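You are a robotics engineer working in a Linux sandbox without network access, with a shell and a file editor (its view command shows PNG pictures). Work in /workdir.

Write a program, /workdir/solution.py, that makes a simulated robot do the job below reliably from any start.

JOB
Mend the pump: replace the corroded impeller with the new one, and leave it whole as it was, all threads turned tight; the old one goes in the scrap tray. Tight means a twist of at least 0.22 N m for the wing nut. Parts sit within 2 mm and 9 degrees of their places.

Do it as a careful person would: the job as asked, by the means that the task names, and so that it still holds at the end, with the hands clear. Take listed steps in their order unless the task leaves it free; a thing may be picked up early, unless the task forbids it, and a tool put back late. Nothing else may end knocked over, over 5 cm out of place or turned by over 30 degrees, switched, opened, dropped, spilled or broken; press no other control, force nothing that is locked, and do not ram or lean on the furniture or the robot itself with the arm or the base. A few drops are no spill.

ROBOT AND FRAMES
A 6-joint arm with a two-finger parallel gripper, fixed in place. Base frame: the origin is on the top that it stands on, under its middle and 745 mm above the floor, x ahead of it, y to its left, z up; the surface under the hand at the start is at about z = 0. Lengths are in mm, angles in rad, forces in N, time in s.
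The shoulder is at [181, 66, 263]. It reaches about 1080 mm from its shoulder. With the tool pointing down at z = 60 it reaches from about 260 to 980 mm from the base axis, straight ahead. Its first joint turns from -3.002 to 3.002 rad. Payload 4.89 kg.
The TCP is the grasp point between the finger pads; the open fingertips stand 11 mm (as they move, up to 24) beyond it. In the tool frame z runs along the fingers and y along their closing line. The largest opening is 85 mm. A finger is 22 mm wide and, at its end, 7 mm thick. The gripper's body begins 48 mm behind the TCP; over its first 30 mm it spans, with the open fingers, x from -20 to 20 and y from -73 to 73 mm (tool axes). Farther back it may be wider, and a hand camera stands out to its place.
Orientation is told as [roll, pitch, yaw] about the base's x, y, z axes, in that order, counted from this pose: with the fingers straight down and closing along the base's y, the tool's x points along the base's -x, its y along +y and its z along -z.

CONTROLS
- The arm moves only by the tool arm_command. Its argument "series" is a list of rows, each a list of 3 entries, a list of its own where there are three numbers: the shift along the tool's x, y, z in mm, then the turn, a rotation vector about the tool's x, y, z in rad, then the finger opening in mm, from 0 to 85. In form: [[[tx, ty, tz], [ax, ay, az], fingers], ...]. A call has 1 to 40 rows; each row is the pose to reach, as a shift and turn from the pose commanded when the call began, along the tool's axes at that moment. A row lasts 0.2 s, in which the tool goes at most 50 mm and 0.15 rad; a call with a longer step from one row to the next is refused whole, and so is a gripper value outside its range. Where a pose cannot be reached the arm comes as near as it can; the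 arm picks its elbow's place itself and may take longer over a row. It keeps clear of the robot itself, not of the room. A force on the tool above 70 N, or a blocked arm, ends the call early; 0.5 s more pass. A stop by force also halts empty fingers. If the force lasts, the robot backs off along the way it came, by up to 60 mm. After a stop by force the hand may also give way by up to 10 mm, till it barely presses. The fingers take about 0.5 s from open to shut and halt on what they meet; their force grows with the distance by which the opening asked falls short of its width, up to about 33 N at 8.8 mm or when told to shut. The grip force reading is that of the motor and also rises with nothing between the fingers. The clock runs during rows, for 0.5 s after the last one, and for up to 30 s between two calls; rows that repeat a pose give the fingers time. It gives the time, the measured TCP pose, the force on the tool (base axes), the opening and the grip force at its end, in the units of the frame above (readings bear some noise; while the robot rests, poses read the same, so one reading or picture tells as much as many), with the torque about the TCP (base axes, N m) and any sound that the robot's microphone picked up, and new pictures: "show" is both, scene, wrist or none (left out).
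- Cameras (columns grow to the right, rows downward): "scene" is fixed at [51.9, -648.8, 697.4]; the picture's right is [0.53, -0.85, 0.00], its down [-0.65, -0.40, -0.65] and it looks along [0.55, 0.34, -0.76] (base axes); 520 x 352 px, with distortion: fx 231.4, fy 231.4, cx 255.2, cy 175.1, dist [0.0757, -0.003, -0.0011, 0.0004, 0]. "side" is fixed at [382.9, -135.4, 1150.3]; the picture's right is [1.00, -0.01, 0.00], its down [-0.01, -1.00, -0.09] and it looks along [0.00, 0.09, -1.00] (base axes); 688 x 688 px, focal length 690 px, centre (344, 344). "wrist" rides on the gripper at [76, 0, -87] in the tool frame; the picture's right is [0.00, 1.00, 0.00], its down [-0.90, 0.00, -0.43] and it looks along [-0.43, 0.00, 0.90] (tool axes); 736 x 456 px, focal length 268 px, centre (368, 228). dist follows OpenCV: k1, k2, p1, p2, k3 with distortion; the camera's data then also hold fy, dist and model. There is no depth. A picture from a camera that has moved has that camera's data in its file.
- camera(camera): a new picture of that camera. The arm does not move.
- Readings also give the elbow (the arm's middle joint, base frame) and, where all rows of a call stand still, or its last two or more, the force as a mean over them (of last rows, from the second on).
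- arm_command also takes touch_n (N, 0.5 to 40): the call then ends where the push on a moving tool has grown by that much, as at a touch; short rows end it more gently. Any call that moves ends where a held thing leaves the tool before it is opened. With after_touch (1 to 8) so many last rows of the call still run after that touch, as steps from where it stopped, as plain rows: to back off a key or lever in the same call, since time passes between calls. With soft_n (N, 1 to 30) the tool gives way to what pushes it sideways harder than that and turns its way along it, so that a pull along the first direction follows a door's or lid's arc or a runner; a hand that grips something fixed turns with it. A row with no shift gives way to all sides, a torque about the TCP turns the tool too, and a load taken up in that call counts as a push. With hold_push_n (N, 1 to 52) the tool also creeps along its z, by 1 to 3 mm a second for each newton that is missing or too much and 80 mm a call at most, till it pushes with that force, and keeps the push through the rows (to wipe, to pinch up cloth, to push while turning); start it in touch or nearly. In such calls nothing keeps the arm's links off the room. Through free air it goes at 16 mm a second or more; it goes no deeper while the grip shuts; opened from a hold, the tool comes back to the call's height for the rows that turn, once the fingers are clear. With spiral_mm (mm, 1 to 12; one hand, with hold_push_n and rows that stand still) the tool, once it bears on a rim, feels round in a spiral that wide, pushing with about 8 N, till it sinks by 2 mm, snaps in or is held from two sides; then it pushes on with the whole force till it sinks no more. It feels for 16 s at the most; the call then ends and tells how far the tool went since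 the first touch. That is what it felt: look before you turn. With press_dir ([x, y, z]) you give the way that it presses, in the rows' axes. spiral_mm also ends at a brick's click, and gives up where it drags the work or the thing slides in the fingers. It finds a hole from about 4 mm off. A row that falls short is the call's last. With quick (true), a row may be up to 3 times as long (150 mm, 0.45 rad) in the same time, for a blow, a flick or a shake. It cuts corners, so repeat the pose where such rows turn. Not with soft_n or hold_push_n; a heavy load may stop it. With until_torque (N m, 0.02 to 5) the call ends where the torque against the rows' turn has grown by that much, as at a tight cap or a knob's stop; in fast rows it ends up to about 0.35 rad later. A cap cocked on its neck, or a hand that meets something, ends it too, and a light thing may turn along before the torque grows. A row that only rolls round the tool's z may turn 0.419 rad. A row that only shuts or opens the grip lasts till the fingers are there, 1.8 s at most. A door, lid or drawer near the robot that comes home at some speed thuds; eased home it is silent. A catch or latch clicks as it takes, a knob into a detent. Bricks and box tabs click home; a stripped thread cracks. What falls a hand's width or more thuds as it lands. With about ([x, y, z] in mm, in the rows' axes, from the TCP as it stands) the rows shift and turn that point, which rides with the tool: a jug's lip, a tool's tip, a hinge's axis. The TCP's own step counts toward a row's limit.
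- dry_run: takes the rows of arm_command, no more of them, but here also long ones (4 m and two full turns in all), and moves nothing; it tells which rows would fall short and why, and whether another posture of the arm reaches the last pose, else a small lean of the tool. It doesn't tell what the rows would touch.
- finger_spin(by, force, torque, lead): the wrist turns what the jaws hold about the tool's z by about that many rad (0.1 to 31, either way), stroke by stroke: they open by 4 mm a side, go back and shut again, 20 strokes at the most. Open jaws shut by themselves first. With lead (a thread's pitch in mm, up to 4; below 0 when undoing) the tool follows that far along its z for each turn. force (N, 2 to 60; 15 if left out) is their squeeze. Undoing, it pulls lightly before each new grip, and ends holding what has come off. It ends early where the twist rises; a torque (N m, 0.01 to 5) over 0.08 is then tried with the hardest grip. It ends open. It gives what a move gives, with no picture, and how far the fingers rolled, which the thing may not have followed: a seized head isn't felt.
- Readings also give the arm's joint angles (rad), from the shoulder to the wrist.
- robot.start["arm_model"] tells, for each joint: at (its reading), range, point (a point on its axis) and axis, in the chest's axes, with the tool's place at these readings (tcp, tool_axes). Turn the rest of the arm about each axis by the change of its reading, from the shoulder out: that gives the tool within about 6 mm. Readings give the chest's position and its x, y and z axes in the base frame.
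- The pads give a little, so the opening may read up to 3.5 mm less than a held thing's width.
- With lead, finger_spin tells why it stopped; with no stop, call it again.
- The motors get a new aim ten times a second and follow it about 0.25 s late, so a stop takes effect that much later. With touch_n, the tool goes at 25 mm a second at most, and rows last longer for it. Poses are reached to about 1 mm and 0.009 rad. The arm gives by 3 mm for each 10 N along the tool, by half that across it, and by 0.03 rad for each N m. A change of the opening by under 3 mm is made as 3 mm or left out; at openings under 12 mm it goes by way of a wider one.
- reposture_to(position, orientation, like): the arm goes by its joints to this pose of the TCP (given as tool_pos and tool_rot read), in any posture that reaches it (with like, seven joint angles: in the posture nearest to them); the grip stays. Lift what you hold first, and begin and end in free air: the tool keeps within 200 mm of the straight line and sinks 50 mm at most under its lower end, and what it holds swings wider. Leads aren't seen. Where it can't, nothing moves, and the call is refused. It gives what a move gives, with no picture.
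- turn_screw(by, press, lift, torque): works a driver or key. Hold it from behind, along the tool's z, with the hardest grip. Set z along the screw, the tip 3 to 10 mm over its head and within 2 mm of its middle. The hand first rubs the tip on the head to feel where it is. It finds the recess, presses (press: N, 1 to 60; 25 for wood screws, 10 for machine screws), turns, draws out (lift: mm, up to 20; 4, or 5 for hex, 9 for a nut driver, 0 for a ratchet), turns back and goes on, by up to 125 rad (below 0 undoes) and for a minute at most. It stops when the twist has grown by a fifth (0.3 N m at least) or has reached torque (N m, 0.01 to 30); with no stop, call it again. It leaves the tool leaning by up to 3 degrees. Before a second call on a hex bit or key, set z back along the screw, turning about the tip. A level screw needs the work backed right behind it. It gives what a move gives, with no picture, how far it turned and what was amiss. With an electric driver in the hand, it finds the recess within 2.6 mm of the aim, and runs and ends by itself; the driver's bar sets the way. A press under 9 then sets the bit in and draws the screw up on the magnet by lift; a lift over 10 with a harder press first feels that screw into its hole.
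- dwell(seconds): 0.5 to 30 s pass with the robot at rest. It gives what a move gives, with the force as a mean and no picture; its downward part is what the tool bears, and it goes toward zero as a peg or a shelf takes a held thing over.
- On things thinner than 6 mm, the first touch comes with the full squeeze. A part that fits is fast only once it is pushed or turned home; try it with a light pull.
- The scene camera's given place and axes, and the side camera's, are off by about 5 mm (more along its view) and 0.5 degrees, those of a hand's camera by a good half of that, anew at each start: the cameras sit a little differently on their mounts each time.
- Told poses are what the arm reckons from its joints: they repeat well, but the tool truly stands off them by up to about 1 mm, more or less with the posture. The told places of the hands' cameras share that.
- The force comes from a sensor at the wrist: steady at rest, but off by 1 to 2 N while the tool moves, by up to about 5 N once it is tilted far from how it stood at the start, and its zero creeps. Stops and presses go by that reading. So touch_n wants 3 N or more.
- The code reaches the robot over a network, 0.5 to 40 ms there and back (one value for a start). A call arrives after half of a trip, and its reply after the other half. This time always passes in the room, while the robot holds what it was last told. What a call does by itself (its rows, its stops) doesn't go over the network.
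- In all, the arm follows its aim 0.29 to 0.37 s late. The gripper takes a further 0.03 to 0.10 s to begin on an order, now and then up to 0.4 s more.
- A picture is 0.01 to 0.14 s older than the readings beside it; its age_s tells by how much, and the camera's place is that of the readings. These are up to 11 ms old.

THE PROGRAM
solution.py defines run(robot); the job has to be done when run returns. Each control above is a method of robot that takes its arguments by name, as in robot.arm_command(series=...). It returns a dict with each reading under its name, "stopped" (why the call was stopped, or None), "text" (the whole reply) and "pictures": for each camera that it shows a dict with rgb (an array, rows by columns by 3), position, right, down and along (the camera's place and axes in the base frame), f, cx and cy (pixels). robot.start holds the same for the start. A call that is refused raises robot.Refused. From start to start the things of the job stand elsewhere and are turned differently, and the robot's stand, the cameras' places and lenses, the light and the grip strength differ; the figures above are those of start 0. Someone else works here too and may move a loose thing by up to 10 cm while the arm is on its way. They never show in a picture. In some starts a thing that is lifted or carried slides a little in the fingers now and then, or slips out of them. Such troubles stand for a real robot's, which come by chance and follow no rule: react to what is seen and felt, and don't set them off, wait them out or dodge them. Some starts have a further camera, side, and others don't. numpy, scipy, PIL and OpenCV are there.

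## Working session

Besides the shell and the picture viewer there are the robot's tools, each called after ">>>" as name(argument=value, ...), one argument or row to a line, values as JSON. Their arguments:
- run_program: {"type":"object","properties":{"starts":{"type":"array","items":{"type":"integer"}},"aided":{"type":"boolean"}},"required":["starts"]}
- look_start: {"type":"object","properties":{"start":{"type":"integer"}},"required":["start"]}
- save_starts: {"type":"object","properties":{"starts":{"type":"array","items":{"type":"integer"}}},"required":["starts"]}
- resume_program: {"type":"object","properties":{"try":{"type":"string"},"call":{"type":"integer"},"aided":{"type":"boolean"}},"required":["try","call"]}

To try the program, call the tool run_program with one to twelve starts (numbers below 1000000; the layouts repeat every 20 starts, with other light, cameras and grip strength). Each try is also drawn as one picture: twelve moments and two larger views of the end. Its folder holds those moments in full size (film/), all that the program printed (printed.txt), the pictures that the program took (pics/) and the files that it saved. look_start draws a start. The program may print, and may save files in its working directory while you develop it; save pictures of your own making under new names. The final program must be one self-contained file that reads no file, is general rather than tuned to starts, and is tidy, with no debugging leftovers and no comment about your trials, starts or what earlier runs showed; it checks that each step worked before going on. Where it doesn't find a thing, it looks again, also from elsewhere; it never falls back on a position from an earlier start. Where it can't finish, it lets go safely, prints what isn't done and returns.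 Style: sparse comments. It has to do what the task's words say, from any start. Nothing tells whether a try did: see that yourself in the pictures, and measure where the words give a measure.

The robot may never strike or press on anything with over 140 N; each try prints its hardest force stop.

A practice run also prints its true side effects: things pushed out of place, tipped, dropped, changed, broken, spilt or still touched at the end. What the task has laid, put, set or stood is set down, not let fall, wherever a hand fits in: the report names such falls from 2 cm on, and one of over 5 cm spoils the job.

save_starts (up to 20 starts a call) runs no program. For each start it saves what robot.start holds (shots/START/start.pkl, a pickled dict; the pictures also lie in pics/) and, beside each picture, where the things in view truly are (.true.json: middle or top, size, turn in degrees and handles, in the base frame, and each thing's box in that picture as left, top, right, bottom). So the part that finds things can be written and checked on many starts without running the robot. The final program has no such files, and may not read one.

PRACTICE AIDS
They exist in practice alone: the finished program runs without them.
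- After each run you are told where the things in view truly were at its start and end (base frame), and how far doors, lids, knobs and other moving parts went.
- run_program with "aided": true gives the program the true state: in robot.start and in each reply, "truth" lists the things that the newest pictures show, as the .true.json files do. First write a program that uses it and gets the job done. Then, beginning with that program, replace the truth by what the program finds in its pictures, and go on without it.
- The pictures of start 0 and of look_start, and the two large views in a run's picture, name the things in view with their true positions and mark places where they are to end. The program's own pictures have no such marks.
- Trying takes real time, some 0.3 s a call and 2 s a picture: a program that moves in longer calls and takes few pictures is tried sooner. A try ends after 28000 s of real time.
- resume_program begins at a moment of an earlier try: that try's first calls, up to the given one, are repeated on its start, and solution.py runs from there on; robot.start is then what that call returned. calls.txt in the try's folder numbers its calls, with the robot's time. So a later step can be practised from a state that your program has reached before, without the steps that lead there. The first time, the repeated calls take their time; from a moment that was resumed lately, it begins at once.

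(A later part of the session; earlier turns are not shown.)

View /workdir/v/a.png

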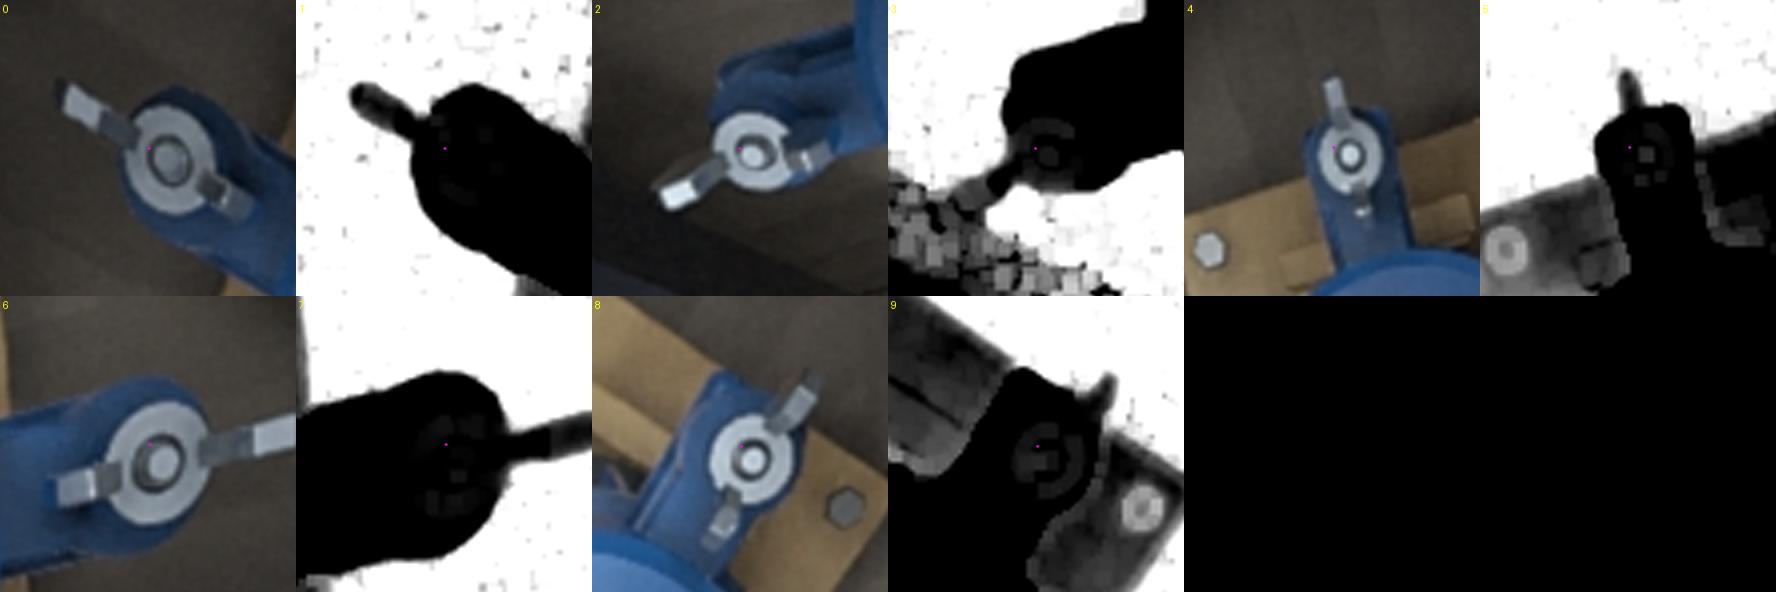

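```bash
cd /workdir && wc -l dev/*.py && cat dev/see.py
```

```text
   232 dev/arm.py
    59 dev/base.py
   153 dev/collect.py
   195 dev/collect2.py
    74 dev/debug.py
    26 dev/e1.py
    30 dev/e2.py
    54 dev/e3.py
    31 dev/e4.py
    21 dev/e5.py
     8 dev/ed.py
   540 dev/job.py
    32 dev/off.py
   248 dev/parts.py
   209 dev/plan.py
   241 dev/see.py
    10 dev/t1.py
    34 dev/t2.py
    21 dev/t3.py
    10 dev/t4.py
    18 dev/t5.py
     6 dev/t6.py
    23 dev/t7.py
     6 dev/t8.py
    22 dev/vis.py
  2303 total


class Place:
    """Where a part is: the middle of its foot and its axes."""

    def __init__(self, pos, axes):
        self.pos, self.axes = np.array(pos, float), axes

    @property
    def yaw(self):
        return math.atan2(self.axes[1, 0] - self.axes[0, 1], self.axes[0, 0] + self.axes[1, 1])

    @property
    def tilt(self):
        return math.acos(min(1.0, self.axes[2, 2]))

    def __call__(self, points):
        return self.pos + np.asarray(points, float) @ self.axes.T

    def local(self, points):
        return (np.asarray(points, float) - self.pos) @ self.axes

    def within(self, frame):
        return Place((self.pos - frame.pos) @ frame.axes, frame.axes.T @ self.axes)

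    def carried(self, frame):
        return Place(frame.pos + frame.axes @ self.pos, frame.axes @ self.axes)

    def nudged(self, change, pivot=0.0):
        axes = turn(change[3:]) @ self.axes
        return Place(self.pos + change[:3] + pivot * (self.axes[:, 2] - axes[:, 2]), axes)


def circle(radius, z, n=36, centre=(0, 0), span=(0, 2 * PI)):
    t = span[0] + (np.arange(n) + 0.5) * (span[1] - span[0]) / n
    return np.stack([centre[0] + radius * np.cos(t), centre[1] + radius * np.sin(t), np.full(n, float(z))], 1)


def arc(radius, z, n, centre=(0, 0), span=(0, 2 * PI)):
    half = (span[1] - span[0]) / n / 2
    return circle(radius, z, n + 1, centre, (span[0] - half, span[1] + half))


def square(side, z, margin=1.2):
    edge = np.linspace([side / 2, margin - side / 2, z], [side / 2, side / 2 - margin, z], 6)
    return [edge @ rz(k * PI / 2).T for k in range(4)]


def ramp(x, zero, one):
    return np.clip((x - zero) / (one - zero), 0, 1)


def chroma(rgb):
    logs = np.log(cv2.GaussianBlur(rgb.astype(np.float32), (0, 0), 0.6) + 8)
    return logs[..., 0] - logs[..., 1], logs[..., 2] - logs[..., 1]


def wood_tint(pictures):
    """The commonest mildly warm colour, which is the table's."""
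    a, b = (np.concatenate([c.ravel() for c in cs]) for cs in zip(*(chroma(p["rgb"]) for p in pictures)))
    warm = (a - b > 0.17) & (a - b < 0.52) & (np.abs(a + b) < 0.2)
    if warm.sum() < 500:
        return 0.15, -0.15
    counts, ea, eb = np.histogram2d(a[warm], b[warm], 40, [[-0.05, 0.35], [-0.35, 0.05]])
    i, j = np.unravel_index(ndimage.gaussian_filter(counts, 1.5).argmax(), counts.shape)
    return ea[i] + 0.005, eb[j] + 0.005


class View:
    """A picture with its camera, and maps of its materials."""

    def __init__(self, picture, tint, mount=np.zeros(6), hand=None):
        self.picture, self.mount = picture, mount
        self.told = Rotation.from_matrix([picture[k] for k in ("right", "down", "along")]).as_matrix()
        rgb = picture["rgb"].astype(np.float32)
        a, b = chroma(rgb)
        a, b = a - np.float32(tint[0]), b - np.float32(tint[1])
        self.light = rgb[..., 1]
        self.warmth = rgb[..., 0] * math.exp(-tint[0]) - rgb[..., 2] * math.exp(-tint[1])
        self.clear = np.ones(a.shape, np.float32)
        if hand is not None:
            for box in hand_boxes(hand.grip)[:FINGER_BOXES]:
                corners = hand.pos + box_points(*box, 1000) @ hand.axes.T
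                hull = cv2.convexHull(self.project(corners).astype(np.float32))
                cv2.fillConvexPoly(self.clear, np.round(hull).astype(np.int32), 0)
            self.clear = cv2.erode(self.clear, np.ones((9, 9), np.uint8))
        self.wood = ramp(np.hypot(a, b), 0.13, 0.07) * self.clear
        self.tan = ramp(np.hypot(a - 0.07, b + 0.21), 0.14, 0.08) * self.clear
        self.blue = ramp(b - a, 0.45, 0.7) * ramp(b, 0.15, 0.25) * self.clear
        self.brass = ramp(-b, 0.27, 0.4) * ramp(a, 0.36, 0.26) * self.clear
        self.red = ramp(a, 0.3, 0.45) * ramp(b, -0.2, -0.08) * self.clear
        self.green = ramp(-a, 0.17, 0.25) * ramp(-a - b, 0.1, 0.18) * ramp(b, -0.2, -0.1) * self.clear
        grey = ramp(b - a, 0, 0.28) * ramp(b - a, 0.6, 0.4) * ramp(np.abs(a + b), 0.25, 0.15) * self.clear
        self.steel = cv2.morphologyEx(grey, cv2.MORPH_OPEN, np.ones((3, 3), np.uint8))

    def camera(self, mount=None):
        mount = self.mount if mount is None else mount
        return self.picture["position"] + mount[:3] @ self.told, turn(mount[3:]) @ self.told

    @property
    def origin(self):
        return self.camera()[0]

    def project(self, points, mount=None):
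        origin, axes = self.camera(mount)
        p = self.picture
        q = (np.asarray(points, float) - origin) @ axes.T
        depth = np.maximum(q[..., 2], 1e-3)
        x, y = np.clip(q[..., 0] / depth, -30, 30), np.clip(q[..., 1] / depth, -30, 30)
        if p.get("dist") is not None:
            k1, k2, p1, p2, k3 = p["dist"]
            r2 = np.minimum(x * x + y * y, 3)
            radial = 1 + r2 * (k1 + r2 * (k2 + r2 * k3))
            x, y = (x * radial + 2 * p1 * x * y + p2 * (r2 + 2 * x * x),
                    y * radial + p1 * (r2 + 2 * y * y) + 2 * p2 * x * y)
        return np.stack([p["cx"] + p["f"] * x - 0.5, p["cy"] + (p.get("fy") or p["f"]) * y - 0.5], -1)

    def ray(self, uv):
        p = self.picture
        ray = np.array([(uv[0] + 0.5 - p["cx"]) / p["f"], (uv[1] + 0.5 - p["cy"]) / p["f"], 1]) @ self.camera()[1]
        return ray / np.linalg.norm(ray)

    def onto(self, point, z):
        """The point at height z that lies on the same line of sight."""
        origin = self.origin
        return origin + (point - origin) * (z - origin[2]) / (point[2] - origin[2])

    def read(self, image, points):
        return sample(image, self.project(points))


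def sample(image, uv):
    values = ndimage.map_coordinates(image, [uv[..., 1].ravel(), uv[..., 0].ravel()], order=1)
    return values.reshape(uv.shape[:-1])


def lattice(centre, half, cell):
    t = np.arange(-round(half / cell), round(half / cell) + 1) * cell
    x, y = np.meshgrid(t, t, indexing="ij")
    return np.stack([x, y, 0 * x], -1) + centre


def disc(radius, cell, inner=-1.0):
    r = np.linalg.norm(lattice(np.zeros(3), radius, cell), axis=-1)
    kernel = ((r <= radius) & (r > inner)).astype(np.float32)
    return kernel / kernel.sum()


def spread(image, kernel):
    return cv2.filter2D(image.astype(np.float32), -1, kernel, borderType=cv2.BORDER_CONSTANT)


def peaks(score, points, least, gap, most=6):
    score, found = score.copy(), []
    while len(found) < most and score.max() > least:
        i = np.unravel_index(score.argmax(), score.shape)
        found.append((float(score[i]), points[i]))
        score[np.linalg.norm(points - points[i], axis=-1) < gap] = -1
    return found


def find_pump(views):
    """Likely places of the pump's axis: a blue column on a tan board with bare table round it."""
    points = lattice(np.zeros(3), 900, 10)
    column = np.vstack([circle(25, z, 4) for z in (70, 105, 140, 170)])
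    total = np.zeros(points.shape[:2])
    for view in views:
        def share(image, shape, where):
            return view.read(image, where[..., None, :] + shape).mean(-1)
        blue = view.read(cv2.blur(view.blue, (5, 5)), points + 140 * UP) > 0.3
        near = points[blue]
        total[blue] += (share(view.blue, column, near) ** 2 * (0.05 + share(view.tan, circle(68, 16, 24), near))
                        * (0.05 + share(view.wood, circle(150, 0, 24), near)))
    return [point for _, point in peaks(total, points, 0.01, 120, 3)]


def find_ring(view, centre, half):
    """The cover's brass ring at the height of centre: (score, place of its middle)."""
    points = lattice(centre, half, 1.0)
    band = spread(view.read(np.maximum(view.warmth, 0) / (view.light + 20), points).clip(0, 0.4) / 0.4,
                  disc(15, 1, 12))
    rim = spread(view.read(view.blue, points), disc(20, 1, 17))
    core = spread(view.read(view.brass + view.tan, points), disc(9, 1))
    return (peaks(band * rim * (1 - core), points, 0, 50, 1) or [(0, centre)])[0]


class Outline:
    """Edges of a part. Seen from above, the named picture is higher to the left of each edge."""

    def __init__(self, *runs):
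        self.points = np.vstack([(run[1:] + run[:-1]) / 2 for _, run in runs])
        self.ahead = np.vstack([run[1:] for _, run in runs])
        self.images = np.concatenate([[name] * (len(run) - 1) for name, run in runs])

    def snap(self, view, project, reach):
        uv = project(self.points)
        along = project(self.ahead) - uv
        normal = np.stack([-along[:, 1], along[:, 0]], 1) / np.linalg.norm(along, axis=1)[:, None]
        steps = np.arange(-reach - 2, reach + 2.1, 0.5)
        lines = uv[:, None] + normal[:, None] * steps[:, None]
        values = np.zeros(lines.shape[:2])
        for name in set(self.images):
            gain = 1 if name in ("light", "warmth") else 60
            values[self.images == name] = gain * sample(getattr(view, name), lines[self.images == name])
        drop = -ndimage.gaussian_filter1d(values, 1.5, axis=1, order=1, mode="nearest")
        best = 4 + (drop * np.exp(-0.5 * (steps / (1.3 * reach)) ** 2))[:, 4:-4].argmax(1)
        before, top, after = (drop[np.arange(len(uv)), best + k] for k in (-1, 0, 1))
        bend = np.maximum(2 * top - before - after, 1e-6)
        offset = steps[best] + 0.25 * np.clip((after - before) / bend, -1, 1)
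        shown = sample(view.clear, lines).min(1) > 0.5
        return uv + normal * offset[:, None], normal, shown & (top > 1.2) & (top >= np.maximum(before, after)), shown


def fit_outline(views, outline, project, freedom, reaches=(6, 3, 2)):
    """Parameters that lay the outline on its edges, and the share of what shows that lies on one."""
    freedom = np.array(freedom, float)
    x = np.zeros(len(freedom))
    for reach in reaches:
        snaps = [outline.snap(view, lambda p: project(x * freedom, view, p), reach) for view in views]

        def misses(y):
            return np.concatenate([((project(y * freedom, view, outline.points) - uv) * normal).sum(1)[good]
                                   for view, (uv, normal, good, _) in zip(views, snaps)])
        x = optimize.least_squares(lambda y: np.r_[np.arcsinh(misses(y) / 0.3), y], x, x_scale=1.0).x
    shown = np.concatenate([snap[3] for snap in snaps])
    return x * freedom, float((np.abs(misses(x)) < 1.1).sum() / max(shown.sum(), 0.4 * len(shown)))


def fit_place(views, outline, guess, freedom, pivot=0.0, reaches=(6, 3, 2)):
    change, share = fit_outline(views, outline, lambda x, view, p: view.project(guess.nudged(x, pivot)(p)),
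                                freedom, reaches)
    return guess.nudged(change, pivot), share


def calibrate(views, centre):
    """The hand camera's error of mounting and the pump's axis, from the ring seen from many sides."""
    def project(x, view, points):
        return view.project(centre + [x[6], x[7], 0] + points * (1 + x[8]), x[:6])
    ring = Outline(("warmth", arc(14.8, 0, 48)))
    x, share = fit_outline(views, ring, project, [4, 4, 4, 0.006, 0.006, 0.006, 10, 10, 0.02], (12, 8, 4, 2))
    return x[:6], centre + [x[6], x[7], 0], share
```

```bash
cd /workdir && cat dev/arm.py && cat dev/parts.py
```

```text
import functools
import itertools
import math

import cv2
import numpy as np
from scipy import ndimage, optimize
from scipy.spatial.transform import Rotation

PI = math.pi
UP = np.array([0.0, 0.0, 1.0])
DOWN = np.diag([-1.0, 1.0, -1.0])
EYE = np.array([76.0, 0.0, -87.0])


class Missed(Exception):
    """Something went wrong that another attempt may mend."""


class Trouble(Exception):
    """The job can't be finished."""


def turn(vector):
    return cv2.Rodrigues(np.array(vector, float))[0]


def rz(angle):
    return turn([0, 0, angle])


def heading(angle):
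    return np.array([math.cos(angle), math.sin(angle), 0.0])


def bearing(v):
    return math.atan2(v[1], v[0])


def wrap(angle, period=2 * PI):
    return (angle + period / 2) % period - period / 2


def at(point, z):
    return np.array([point[0], point[1], z], float)


def apart(a, b):
    return math.hypot(a[0] - b[0], a[1] - b[1])


def attitude(yaw, lean):
    return turn(lean) @ rz(yaw) @ DOWN


def fingertip(opening):
    """How far the fingertips stand beyond the TCP."""
    return 24 - 57.15 * (0.995 - math.sqrt(1 - (opening / 114.3 - 0.105) ** 2))


FINGER_BOXES = 9


def hand_boxes(opening):
    """The hand as boxes in the tool frame: first what its camera sees, then the rest."""
    w, tip = opening / 2, fingertip(opening)
    finger = [((-11, w, tip - 20), (11, w + 8, tip)), ((-11, w, tip - 40), (11, w + 13, tip - 20)),
              ((-20, w, tip - 62), (20, w + 32, tip - 33)), ((-20, 0, -90), (20, 62 + w / 4, tip - 50))]
    other = [((lo[0], -hi[1], lo[2]), (hi[0], -lo[1], hi[2])) for lo, hi in finger]
    return np.array(finger + other + [((-36, -36, -80), (36, 36, -62)), ((-38, -38, -150), (38, 38, -80)),
                                      ((38, -24, -118), (100, 24, -74)), ((-46, -46, -300), (46, 46, -150))])


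def box_points(low, high, gap):
    ticks = [np.linspace(a, b, math.ceil((b - a) / gap) + 1) for a, b in zip(low, high)]
    return np.stack(np.meshgrid(*ticks), -1).reshape(-1, 3)


@functools.lru_cache(maxsize=None)
def hand_points(opening):
    return np.vstack([box_points(low, high, 11 if high[2] > -30 else 19) for low, high in hand_boxes(opening)])


class Pose:
    """A TCP position, an unwrapped yaw, a finger opening and a lean off the vertical."""

    def __init__(self, pos, yaw, grip, lean=(0, 0, 0)):
        self.pos, self.yaw, self.grip = np.array(pos, float), float(yaw), float(grip)
        self.lean = np.array(lean, float)
        self.axes = attitude(self.yaw, self.lean)

    def but(self, **changes):
        fields = dict(pos=self.pos, yaw=self.yaw, grip=self.grip, lean=self.lean)
        return Pose(**{**fields, **changes})

    def raised(self, dz):
        return self.but(pos=self.pos + dz * UP)

    def backed(self, distance):
        return self.but(pos=self.pos - distance * self.axes[:, 2])

    def toward(self, other, t):
        return Pose(self.pos + t * (other.pos - self.pos), self.yaw + t * (other.yaw - self.yaw),
                    other.grip, self.lean + t * (other.lean - self.lean))


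class Arm:
    """Moves in absolute poses and keeps track of the pose that was last commanded."""

    ROLL = 2.93

    def __init__(self, robot):
        self.robot, self.last = robot, robot.start
        model = robot.start["arm_model"]
        self.pivot = np.array(model["point"][0]) + robot.start["chest position"]
        reach = np.array(model["tcp"]) - model["point"][0]
        self.offset = float(reach @ heading(model["at"][0] + PI / 2))
        self.cmd = self.measured(85)
        self.halted = False

    def measured(self, grip):
        joints = self.last["joint angles"]
        axes = Rotation.from_euler("xyz", self.last["tool_rot"]).as_matrix()
        yaw = math.atan2(axes[1, 0] - axes[0, 1], axes[0, 0] + axes[1, 1])
        yaw = joints[0] - joints[-1] + wrap(yaw - joints[0] + joints[-1])
        lean = Rotation.from_matrix(axes @ rz(-yaw)).as_rotvec()
        return Pose(self.last["tool_pos"], yaw, grip, lean)

    @property
    def now(self):
        return self.measured(self.cmd.grip)

    @property
    def width(self):
        return self.last["width"]

    @property
    def force(self):
        return np.array(self.last.get("mean force", self.last["ft_force"]))

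    def neutral(self, pos):
        """The yaw at which the last joint stands in the middle of its range."""
        r = max(apart(pos, self.pivot), 1.01 * abs(self.offset))
        return bearing(pos - self.pivot) - math.asin(self.offset / r)

    def yaws(self, pos, yaw, period):
        """All equivalents of a yaw that the wrist allows at pos."""
        middle = self.neutral(pos)
        first = middle + wrap(yaw - middle, period)
        return [y for y in first + period * np.arange(-12, 13) if abs(y - middle) < self.ROLL]

    def series(self, poses):
        here = self.cmd
        return [[(here.axes.T @ (p.pos - here.pos)).tolist(),
                 Rotation.from_matrix(here.axes.T @ p.axes).as_rotvec().tolist(), p.grip] for p in poses]

    def rows(self, poses, step):
        rows, a = [], self.cmd
        for b in poses:
            shift, tilt = np.linalg.norm(b.pos - a.pos), np.linalg.norm(b.lean - a.lean)
            only_roll = rows and shift < 1 and tilt < 1e-6
            angle = abs(b.yaw - a.yaw) + tilt
            n = max(1, math.ceil(shift / step), math.ceil(angle / (0.4 if only_roll else 0.14)))
            rows += [a.toward(b, (i + 1) / n) for i in range(n)]
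            a = b
        return rows

    def reaches(self, *poses):
        ways, a = [], self.cmd
        for b in poses:
            n = max(1, math.ceil(abs(b.yaw - a.yaw) / 1.5))
            ways += [a.toward(b, (i + 1) / n) for i in range(n)]
            a = b
        series, before = self.series(ways), np.zeros(3)
        for row in series:
            # Long rows need their turns counted on past half a turn.
            angle = np.linalg.norm(row[1]) + 1e-9
            before = min((np.array(row[1]) * (1 + k * 2 * PI / angle) for k in (0, -1)),
                         key=lambda v: np.linalg.norm(v - before))
            row[1] = before.tolist()
        try:
            return "would fall short" not in self.robot.dry_run(series=series)
        except self.robot.Refused:
            return False

    def move(self, *poses, step=40, show=None, **options):
        """Runs through the poses; False if a touch, a force or the arm's reach ended it early."""
        rows = self.rows(poses, step)
        while rows:
            part, rows = rows[:40], rows[40:]
            extra = {"show": show} if show and not rows else {}
            self.last = self.robot.arm_command(series=self.series(part), **extra, **options)
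            self.short = any(key.startswith("out of reach") for key in self.last)
            self.halted = bool(self.last["stopped"]) or self.short
            self.cmd = part[-1]
            if self.halted or "hold_push_n" in options:
                self.cmd = self.now
            if self.halted:
                return False
        return True

    def lines(self, goal):
        """Ways to the goal: the straight one, then swings round the first joint."""
        here = self.cmd
        yield [here, goal]
        r0, r1 = apart(here.pos, self.pivot), apart(goal.pos, self.pivot)
        a0, a1 = bearing(here.pos - self.pivot), bearing(goal.pos - self.pivot)
        for r in (max(r0, r1), min(r0, r1), max(r0, r1) + 80, max(r0, r1) + 180):
            yield [here] + [here.toward(goal, t).but(pos=at(self.pivot + r * heading(a0 + t * (a1 - a0)),
                                                           max(here.pos[2], goal.pos[2])))
                            for t in np.linspace(0, 1, 5)] + [goal]

    def trim(self):
        """In free air: takes the measured pose for the commanded one where the two have parted."""
        now = self.now
        if np.linalg.norm(now.pos - self.cmd.pos) > 0.8 or np.abs(now.axes - self.cmd.axes).max() > 0.01:
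            self.cmd = now

    def settle(self, pose, **options):
        self.move(pose, **options)
        for _ in range(2):
            now = self.now
            if self.halted or apart(now.pos, pose.pos) < 0.35 and abs(now.yaw - pose.yaw) < 0.005:
                break
            self.cmd = now
            self.move(pose, **options)
        return not self.halted

    def grip(self, opening, show=None):
        pose = self.cmd.but(grip=opening)
        self.move(pose, pose, pose, show=show)
        return self.width


def nut_faces():
    """The wing nut as quads that run anticlockwise seen from outside."""
    quads = []
    section = [(7.5, 0), (7.3, 11), (3.6, 11), (3.6, 0)]
    for low, high in zip(section, section[1:] + section[:1]):
        a, b = circle(*low, 16), circle(*high, 16)
        quads += list(np.stack([a, np.roll(a, -1, 0), np.roll(b, -1, 0), b], 1))
    wing = np.array([(7, 0, 1.5), (16, 0, 9), (17, 0, 19), (13.5, 0, 22), (9, 0, 20), (6, 0, 11)], float)
    a, b = wing - [0, 2, 0], wing + [0, 2, 0]
    sides = [a[[0, 1, 2, 3]], a[[0, 3, 4, 5]], b[[3, 2, 1, 0]], b[[5, 4, 3, 0]]]
    sides += list(np.stack([b, np.roll(b, -1, 0), np.roll(a, -1, 0), a], 1)[:5])
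    quads = np.array(quads + sides + [q * [-1, -1, 1] for q in sides])
    normals = np.cross(quads[:, 2] - quads[:, 0], quads[:, 3] - quads[:, 1])
    return quads, normals / np.linalg.norm(normals, axis=1)[:, None]


NUT_QUADS, NUT_NORMALS = nut_faces()


class NutPatch:
    """The part of a picture round a nut. Steel looks grey where it mirrors the room, not the table."""

    def __init__(self, view, point):
        self.view, self.eye = view, view.origin
        self.scale = view.picture["f"] / max(60.0, (point - self.eye) @ view.camera()[1][2])
        half = int(31 * self.scale) + 3
        self.corner = np.round(view.project(point)) - half
        self.size = 2 * half + 1
        shift = np.float32([[1, 0, -self.corner[0]], [0, 1, -self.corner[1]]])
        self.steel, self.clear = (cv2.warpAffine(m, shift, (self.size,) * 2) for m in (view.steel, view.clear))

    def draw(self, place):
        quads, normals = place(NUT_QUADS), NUT_NORMALS @ place.axes.T
        sight = quads.mean(1) - self.eye
        far = np.linalg.norm(sight, axis=1)
        facing = (sight * normals).sum(1) / far
        shade = 0.25 + 0.75 * ramp(sight[:, 2] / far - 2 * facing * normals[:, 2], -0.45, 0.15)
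        uv = np.round(((self.view.project(quads) - self.corner) * 3 + 1) * 16).astype(np.int32)
        canvas = np.zeros((3 * self.size,) * 2, np.uint8)
        for i in np.argsort(-far):
            if facing[i] < 0:
                cv2.fillConvexPoly(canvas, uv[i], int(255 * shade[i]), cv2.LINE_8, 4)
        small = cv2.resize(canvas, (self.size,) * 2, interpolation=cv2.INTER_AREA)
        return cv2.GaussianBlur(small.astype(np.float32) / 255, (0, 0), 0.8)

    def likeness(self, place):
        drawn = self.draw(place)
        weight = self.clear * cv2.GaussianBlur(drawn, (0, 0), 3 * self.scale).clip(0, 0.02)
        total = weight.sum() + 1e-6
        a, b = (m - (m * weight).sum() / total for m in (drawn, self.steel))
        return float((a * b * weight).sum() / math.sqrt((a * a * weight).sum() * (b * b * weight).sum() + 1e-9))

    def slide(self, place):
        """The best likeness for any small shift of the drawing, and that shift in space."""
        reach = int(10 * self.scale) + 1
        drawn = self.draw(place)[reach:-reach, reach:-reach]
        _, best, _, (u, v) = cv2.minMaxLoc(cv2.matchTemplate(self.steel, drawn, cv2.TM_CCOEFF_NORMED))
        return best, np.array([u - reach, v - reach, 0]) @ self.view.camera()[1] / self.scale


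def best_yaw(foot, period, score):
    return max((Place(foot, rz(yaw)) for yaw in np.arange(0, period, 0.02)), key=score)


ON_A_LEVEL = (5, 5, 0.01, 1e-4, 1e-4, 0.2)
ANY_WAY = (5, 5, 8, 0.15, 0.15, 0.2)


class Thing:
    """solids are rounded boxes (x, y, half x, half y, radius, top); hold is the TCP's height in the plain grasp."""

    def __init__(self, name):
        self.name, self.place, self.lost = name, None, True
        self.in_hand, self.grip, self.twist = None, 0.0, 0.0

    def seen(self, place):
        self.place, self.lost = place, False

    @property
    def centre(self):
        return self.place([0, 0, self.middle])

    def blobs(self, view, image, points, inner, outer):
        """How well a patch of that material, within a ring free of it, stands at each point."""
        score = np.zeros(points.shape[:-1])
        some = view.read(cv2.blur(image, (9, 9)), points) > 0.1
        near = points[some][:, None]
        core = np.vstack([circle(inner, 0, 12), circle(0.65 * inner, 0, 6)])
        score[some] = view.read(image, near + core).mean(-1) - view.read(image, near + circle(outer, 0, 16)).mean(-1)
        return score.clip(0)


class Nut(Thing):
    solids = [(0, 0, 0, 0, 18, 22)]
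    points = np.unique(NUT_QUADS.reshape(-1, 3), axis=0)
    radius, middle, hold, opening, width, period = 17, 9.0, 36.0, 22, 4, PI
    ATTITUDES = [rz(a) @ turn([tilt, 0, 0]) @ rz(spin - a) for tilt in np.radians([0, 25, 50, 72, 92, 115, 140, 170])
                 for a in np.linspace(0, 2 * PI, 1 + int(17 * math.sin(tilt)), endpoint=False)
                 for spin in np.arange(8) * PI / 8]

    def signs(self, view, points):
        return self.blobs(view, view.steel, points, 6.5, 27)

    def match(self, views, centre, attitudes, free, tries=1):
        views = [view for view in views if view.read(view.clear, centre + circle(8, 0, 8)).mean() > 0.7] or views
        patches = [NutPatch(view, centre) for view in views]

        def about(point, axes):
            return Place(point - self.middle * axes[:, 2], axes)

        def rough(axes):
            scores, shifts = zip(*(patch.slide(about(centre, axes)) for patch in patches))
            points = [centre + s if 2 in free else v.onto(centre + s, centre[2]) for v, s in zip(views, shifts)]
            return about(np.mean(points, 0), axes), np.mean(scores)

        def polish(guess):
            def place(x):
                return guess.nudged(x @ np.diag([1, 1, 1, 0.08, 0.08, 0.08])[free], self.middle)
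            simplex = np.vstack([np.zeros(len(free)), np.eye(len(free))])
            result = optimize.minimize(lambda x: -np.mean([patch.likeness(place(x)) for patch in patches]),
                                       simplex[0], method="Nelder-Mead",
                                       options=dict(initial_simplex=simplex, xatol=0.04, fatol=1e-3, maxfev=500))
            return place(result.x), -result.fun

        guesses = sorted(map(rough, attitudes), key=lambda r: -r[1])[:tries]
        return max((polish(guess) for guess, _ in guesses), key=lambda r: r[1])

    def refit(self, views, place):
        turns = np.arange(0, PI if place.tilt < 0.1 else 2 * PI, PI / 12)
        place, score = self.match(views, place([0, 0, self.middle]), [rz(a) @ place.axes for a in turns], [0, 1, 5])
        return place if score > 0.68 else None

    def examine(self, views, centre):
        points = centre + box_points((-24, -24, -24), (24, 24, 24), 2.5)
        points = points[points[:, 2] > 4]
        centre = points[np.prod([self.signs(view, points) for view in views], 0).argmax()]
        place, score = self.match(views, centre, self.ATTITUDES, [0, 1, 2, 3, 4, 5], 6)
        return place if score > 0.68 else None

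    def handles(self):
        """Other ways to grip it: (yaw, pinched point, depth of the pads, width, best angle to its axis)."""
        x, y = self.place.axes[:, 0], self.place.axes[:, 1]
        if abs(y[2]) < 0.65:
            for twist in (0, -0.3, 0.3, -0.6, 0.6):
                yield bearing(y) + PI / 2 + twist, self.place([0, 0, 6.5]), 4, 15, 0.0
        if abs(x[2]) < 0.45:
            lying = self.place.tilt > 1.2
            yield bearing(x) + PI / 2, self.place([0, 0, 13]), 4 + 17 * abs(x[2]), 33, PI / 2 * lying


class Round(Thing):
    """A part that is gripped by a round neck."""

    def handles(self):
        for yaw in np.arange(12) * PI / 12:
            yield yaw, self.place([0, 0, self.neck]), self.depth, self.width, 0.0

    def refit(self, views, place):
        guess = self.rough(views, place.pos) if place.tilt < 0.1 else place
        if guess is not None:
            place, share = fit_place(views, self.edges, guess, ON_A_LEVEL, reaches=self.reaches)
            return place if share > self.least else None

    def examine(self, views, centre):
        fits = []
        for dz in (0, 10, 20, -10):
            guess = self.rough(views[:1], views[0].onto(centre, centre[2] + dz) - self.middle * UP)
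            if guess is not None:
                fits.append(fit_place(views, self.edges, guess, ANY_WAY, self.middle, (12, 8, 5, 3, 2)))
        place, share = max(fits, key=lambda fit: fit[1], default=(None, 0))
        return place if share > self.least else None


class Cover(Round):
    solids = [(0, 0, 0, 0, 47, 30), (0, 0, 0, 0, 20, 52), (0, 0, 68, 0, 12, 10), (0, -62, 15, 20, 0, 31)]
    points = np.vstack([circle(47, 0, 16), circle(12, 0, 8, (68, 0)), circle(12, 0, 8, (-68, 0)),
                        circle(15, 1, 8, (0, -68)), circle(20, 52, 12)])
    radius, middle, hold, opening, width, period, neck, depth = 82, 28.0, 54.0, 64, 40, PI, 43, 9
    edges = Outline(("warmth", arc(14.8, 52, 40)), ("warmth", arc(12.2, 9.7, 24, (68, 0), (2.1, -2.1))),
                    ("warmth", arc(12.2, 9.7, 24, (-68, 0), (PI + 2.1, PI - 2.1))))
    reaches, least, play = (6, 3, 2), 0.38, (3, 3, 3, 0.005, 0.005, 0.1)

    def signs(self, view, points):
        return self.blobs(view, view.blue, points, 38, 100)

    def rough(self, views, foot):
        score, top = find_ring(views[0], foot + 52 * UP, 45)
        if score < 0.12:
            return None
        lugs = np.vstack([circle(7, 10, 8, (u, 0)) for u in (-68, -55, 55, 68)])
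        beside = np.array([(u, v, 10) for u in (-68, -60, 60, 68) for v in (-19, 19)])
        outlet = np.array([(u, v, 27) for u in (-6, 0, 6) for v in (-73, -78)])
        return best_yaw(top - 52 * UP, 2 * PI, lambda place: sum(
            2 * view.read(view.blue, place(lugs)).mean() - view.read(view.blue, place(beside)).mean()
            + view.read(view.brass, place(outlet)).mean() for view in views))


class Impeller(Round):
    solids = [(0, 0, 0, 0, 31, 10), (0, 0, 0, 0, 12, 25)]
    points = np.vstack([circle(31, 0, 16), circle(12, 25, 8)])
    radius, middle, hold, opening, width, period, neck, depth = 31, 6.0, 35.5, 46, 24, PI / 2, 19, 5
    reaches, least, play = (4, 2, 1.5), 0.3, (0.12, 0.5, 3, 0.005, 0.005, 0.1)

    def __init__(self, name, material):
        super().__init__(name)
        self.material = material
        rim = (material, arc(31.2, 4, 40))
        self.rim, self.edges = Outline(rim), Outline(rim, *[("light", edge[::-1]) for edge in square(8.2, 24.4)])

    def signs(self, view, points):
        return self.blobs(view, getattr(view, self.material), points, 24, 40)

    def rough(self, views, foot):
        view = views[0]
        points = lattice(foot + self.middle * UP, 40, 1.5)
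        best = peaks(ndimage.gaussian_filter(self.signs(view, points), 3), points, 0.3, 200)
        if not best:
            return None
        foot = fit_place([view], self.rim, Place(at(best[0][1], foot[2]), np.eye(3)), ON_A_LEVEL, 0, (12, 6, 3))[0].pos
        inside, outside = (np.vstack(square(side, 24.4, side / 2 - 3.2)) for side in (6.2, 10.4))
        return best_yaw(foot, PI / 2, lambda place: (
            view.read(view.light, place(outside)) - view.read(view.light, place(inside))).mean())


class Tray(Thing):
    solids = [(0, 0, 57, 67, 0, 4)] + [(s * 55, 0, 0, 65, 5, 28) for s in (-1, 1)] + [
        (0, s * 65, 55, 0, 5, 28) for s in (-1, 1)]
    radius, middle = 85, 20.0

    def signs(self, view, points):
        return self.blobs(view, view.red, points, 48, 100)

    def refit(self, views, place):
        points = lattice(at(place.pos, 26), 190, 3)
        red = np.mean([view.read(view.red, points) for view in views], 0)
        best = (0.0, None)
        for yaw in np.arange(24) * PI / 24:
            beyond = (np.abs(lattice(np.zeros(3), 105, 3) @ rz(yaw))[..., :2] - [57, 67]).max(-1)
            inside, outside = (beyond > -18) & (beyond < 0), (beyond > 0) & (beyond < 15)
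            score = spread(red, (inside / inside.sum() - outside / outside.sum()).astype(np.float32))
            if score.max() > best[0]:
                best = (score.max(), Place(at(points.reshape(-1, 3)[score.argmax()], 0), rz(yaw)))
        return best[1] if best[0] > 0.5 else None

    def examine(self, views, centre):
        return self.refit(views, Place(centre, np.eye(3)))
```

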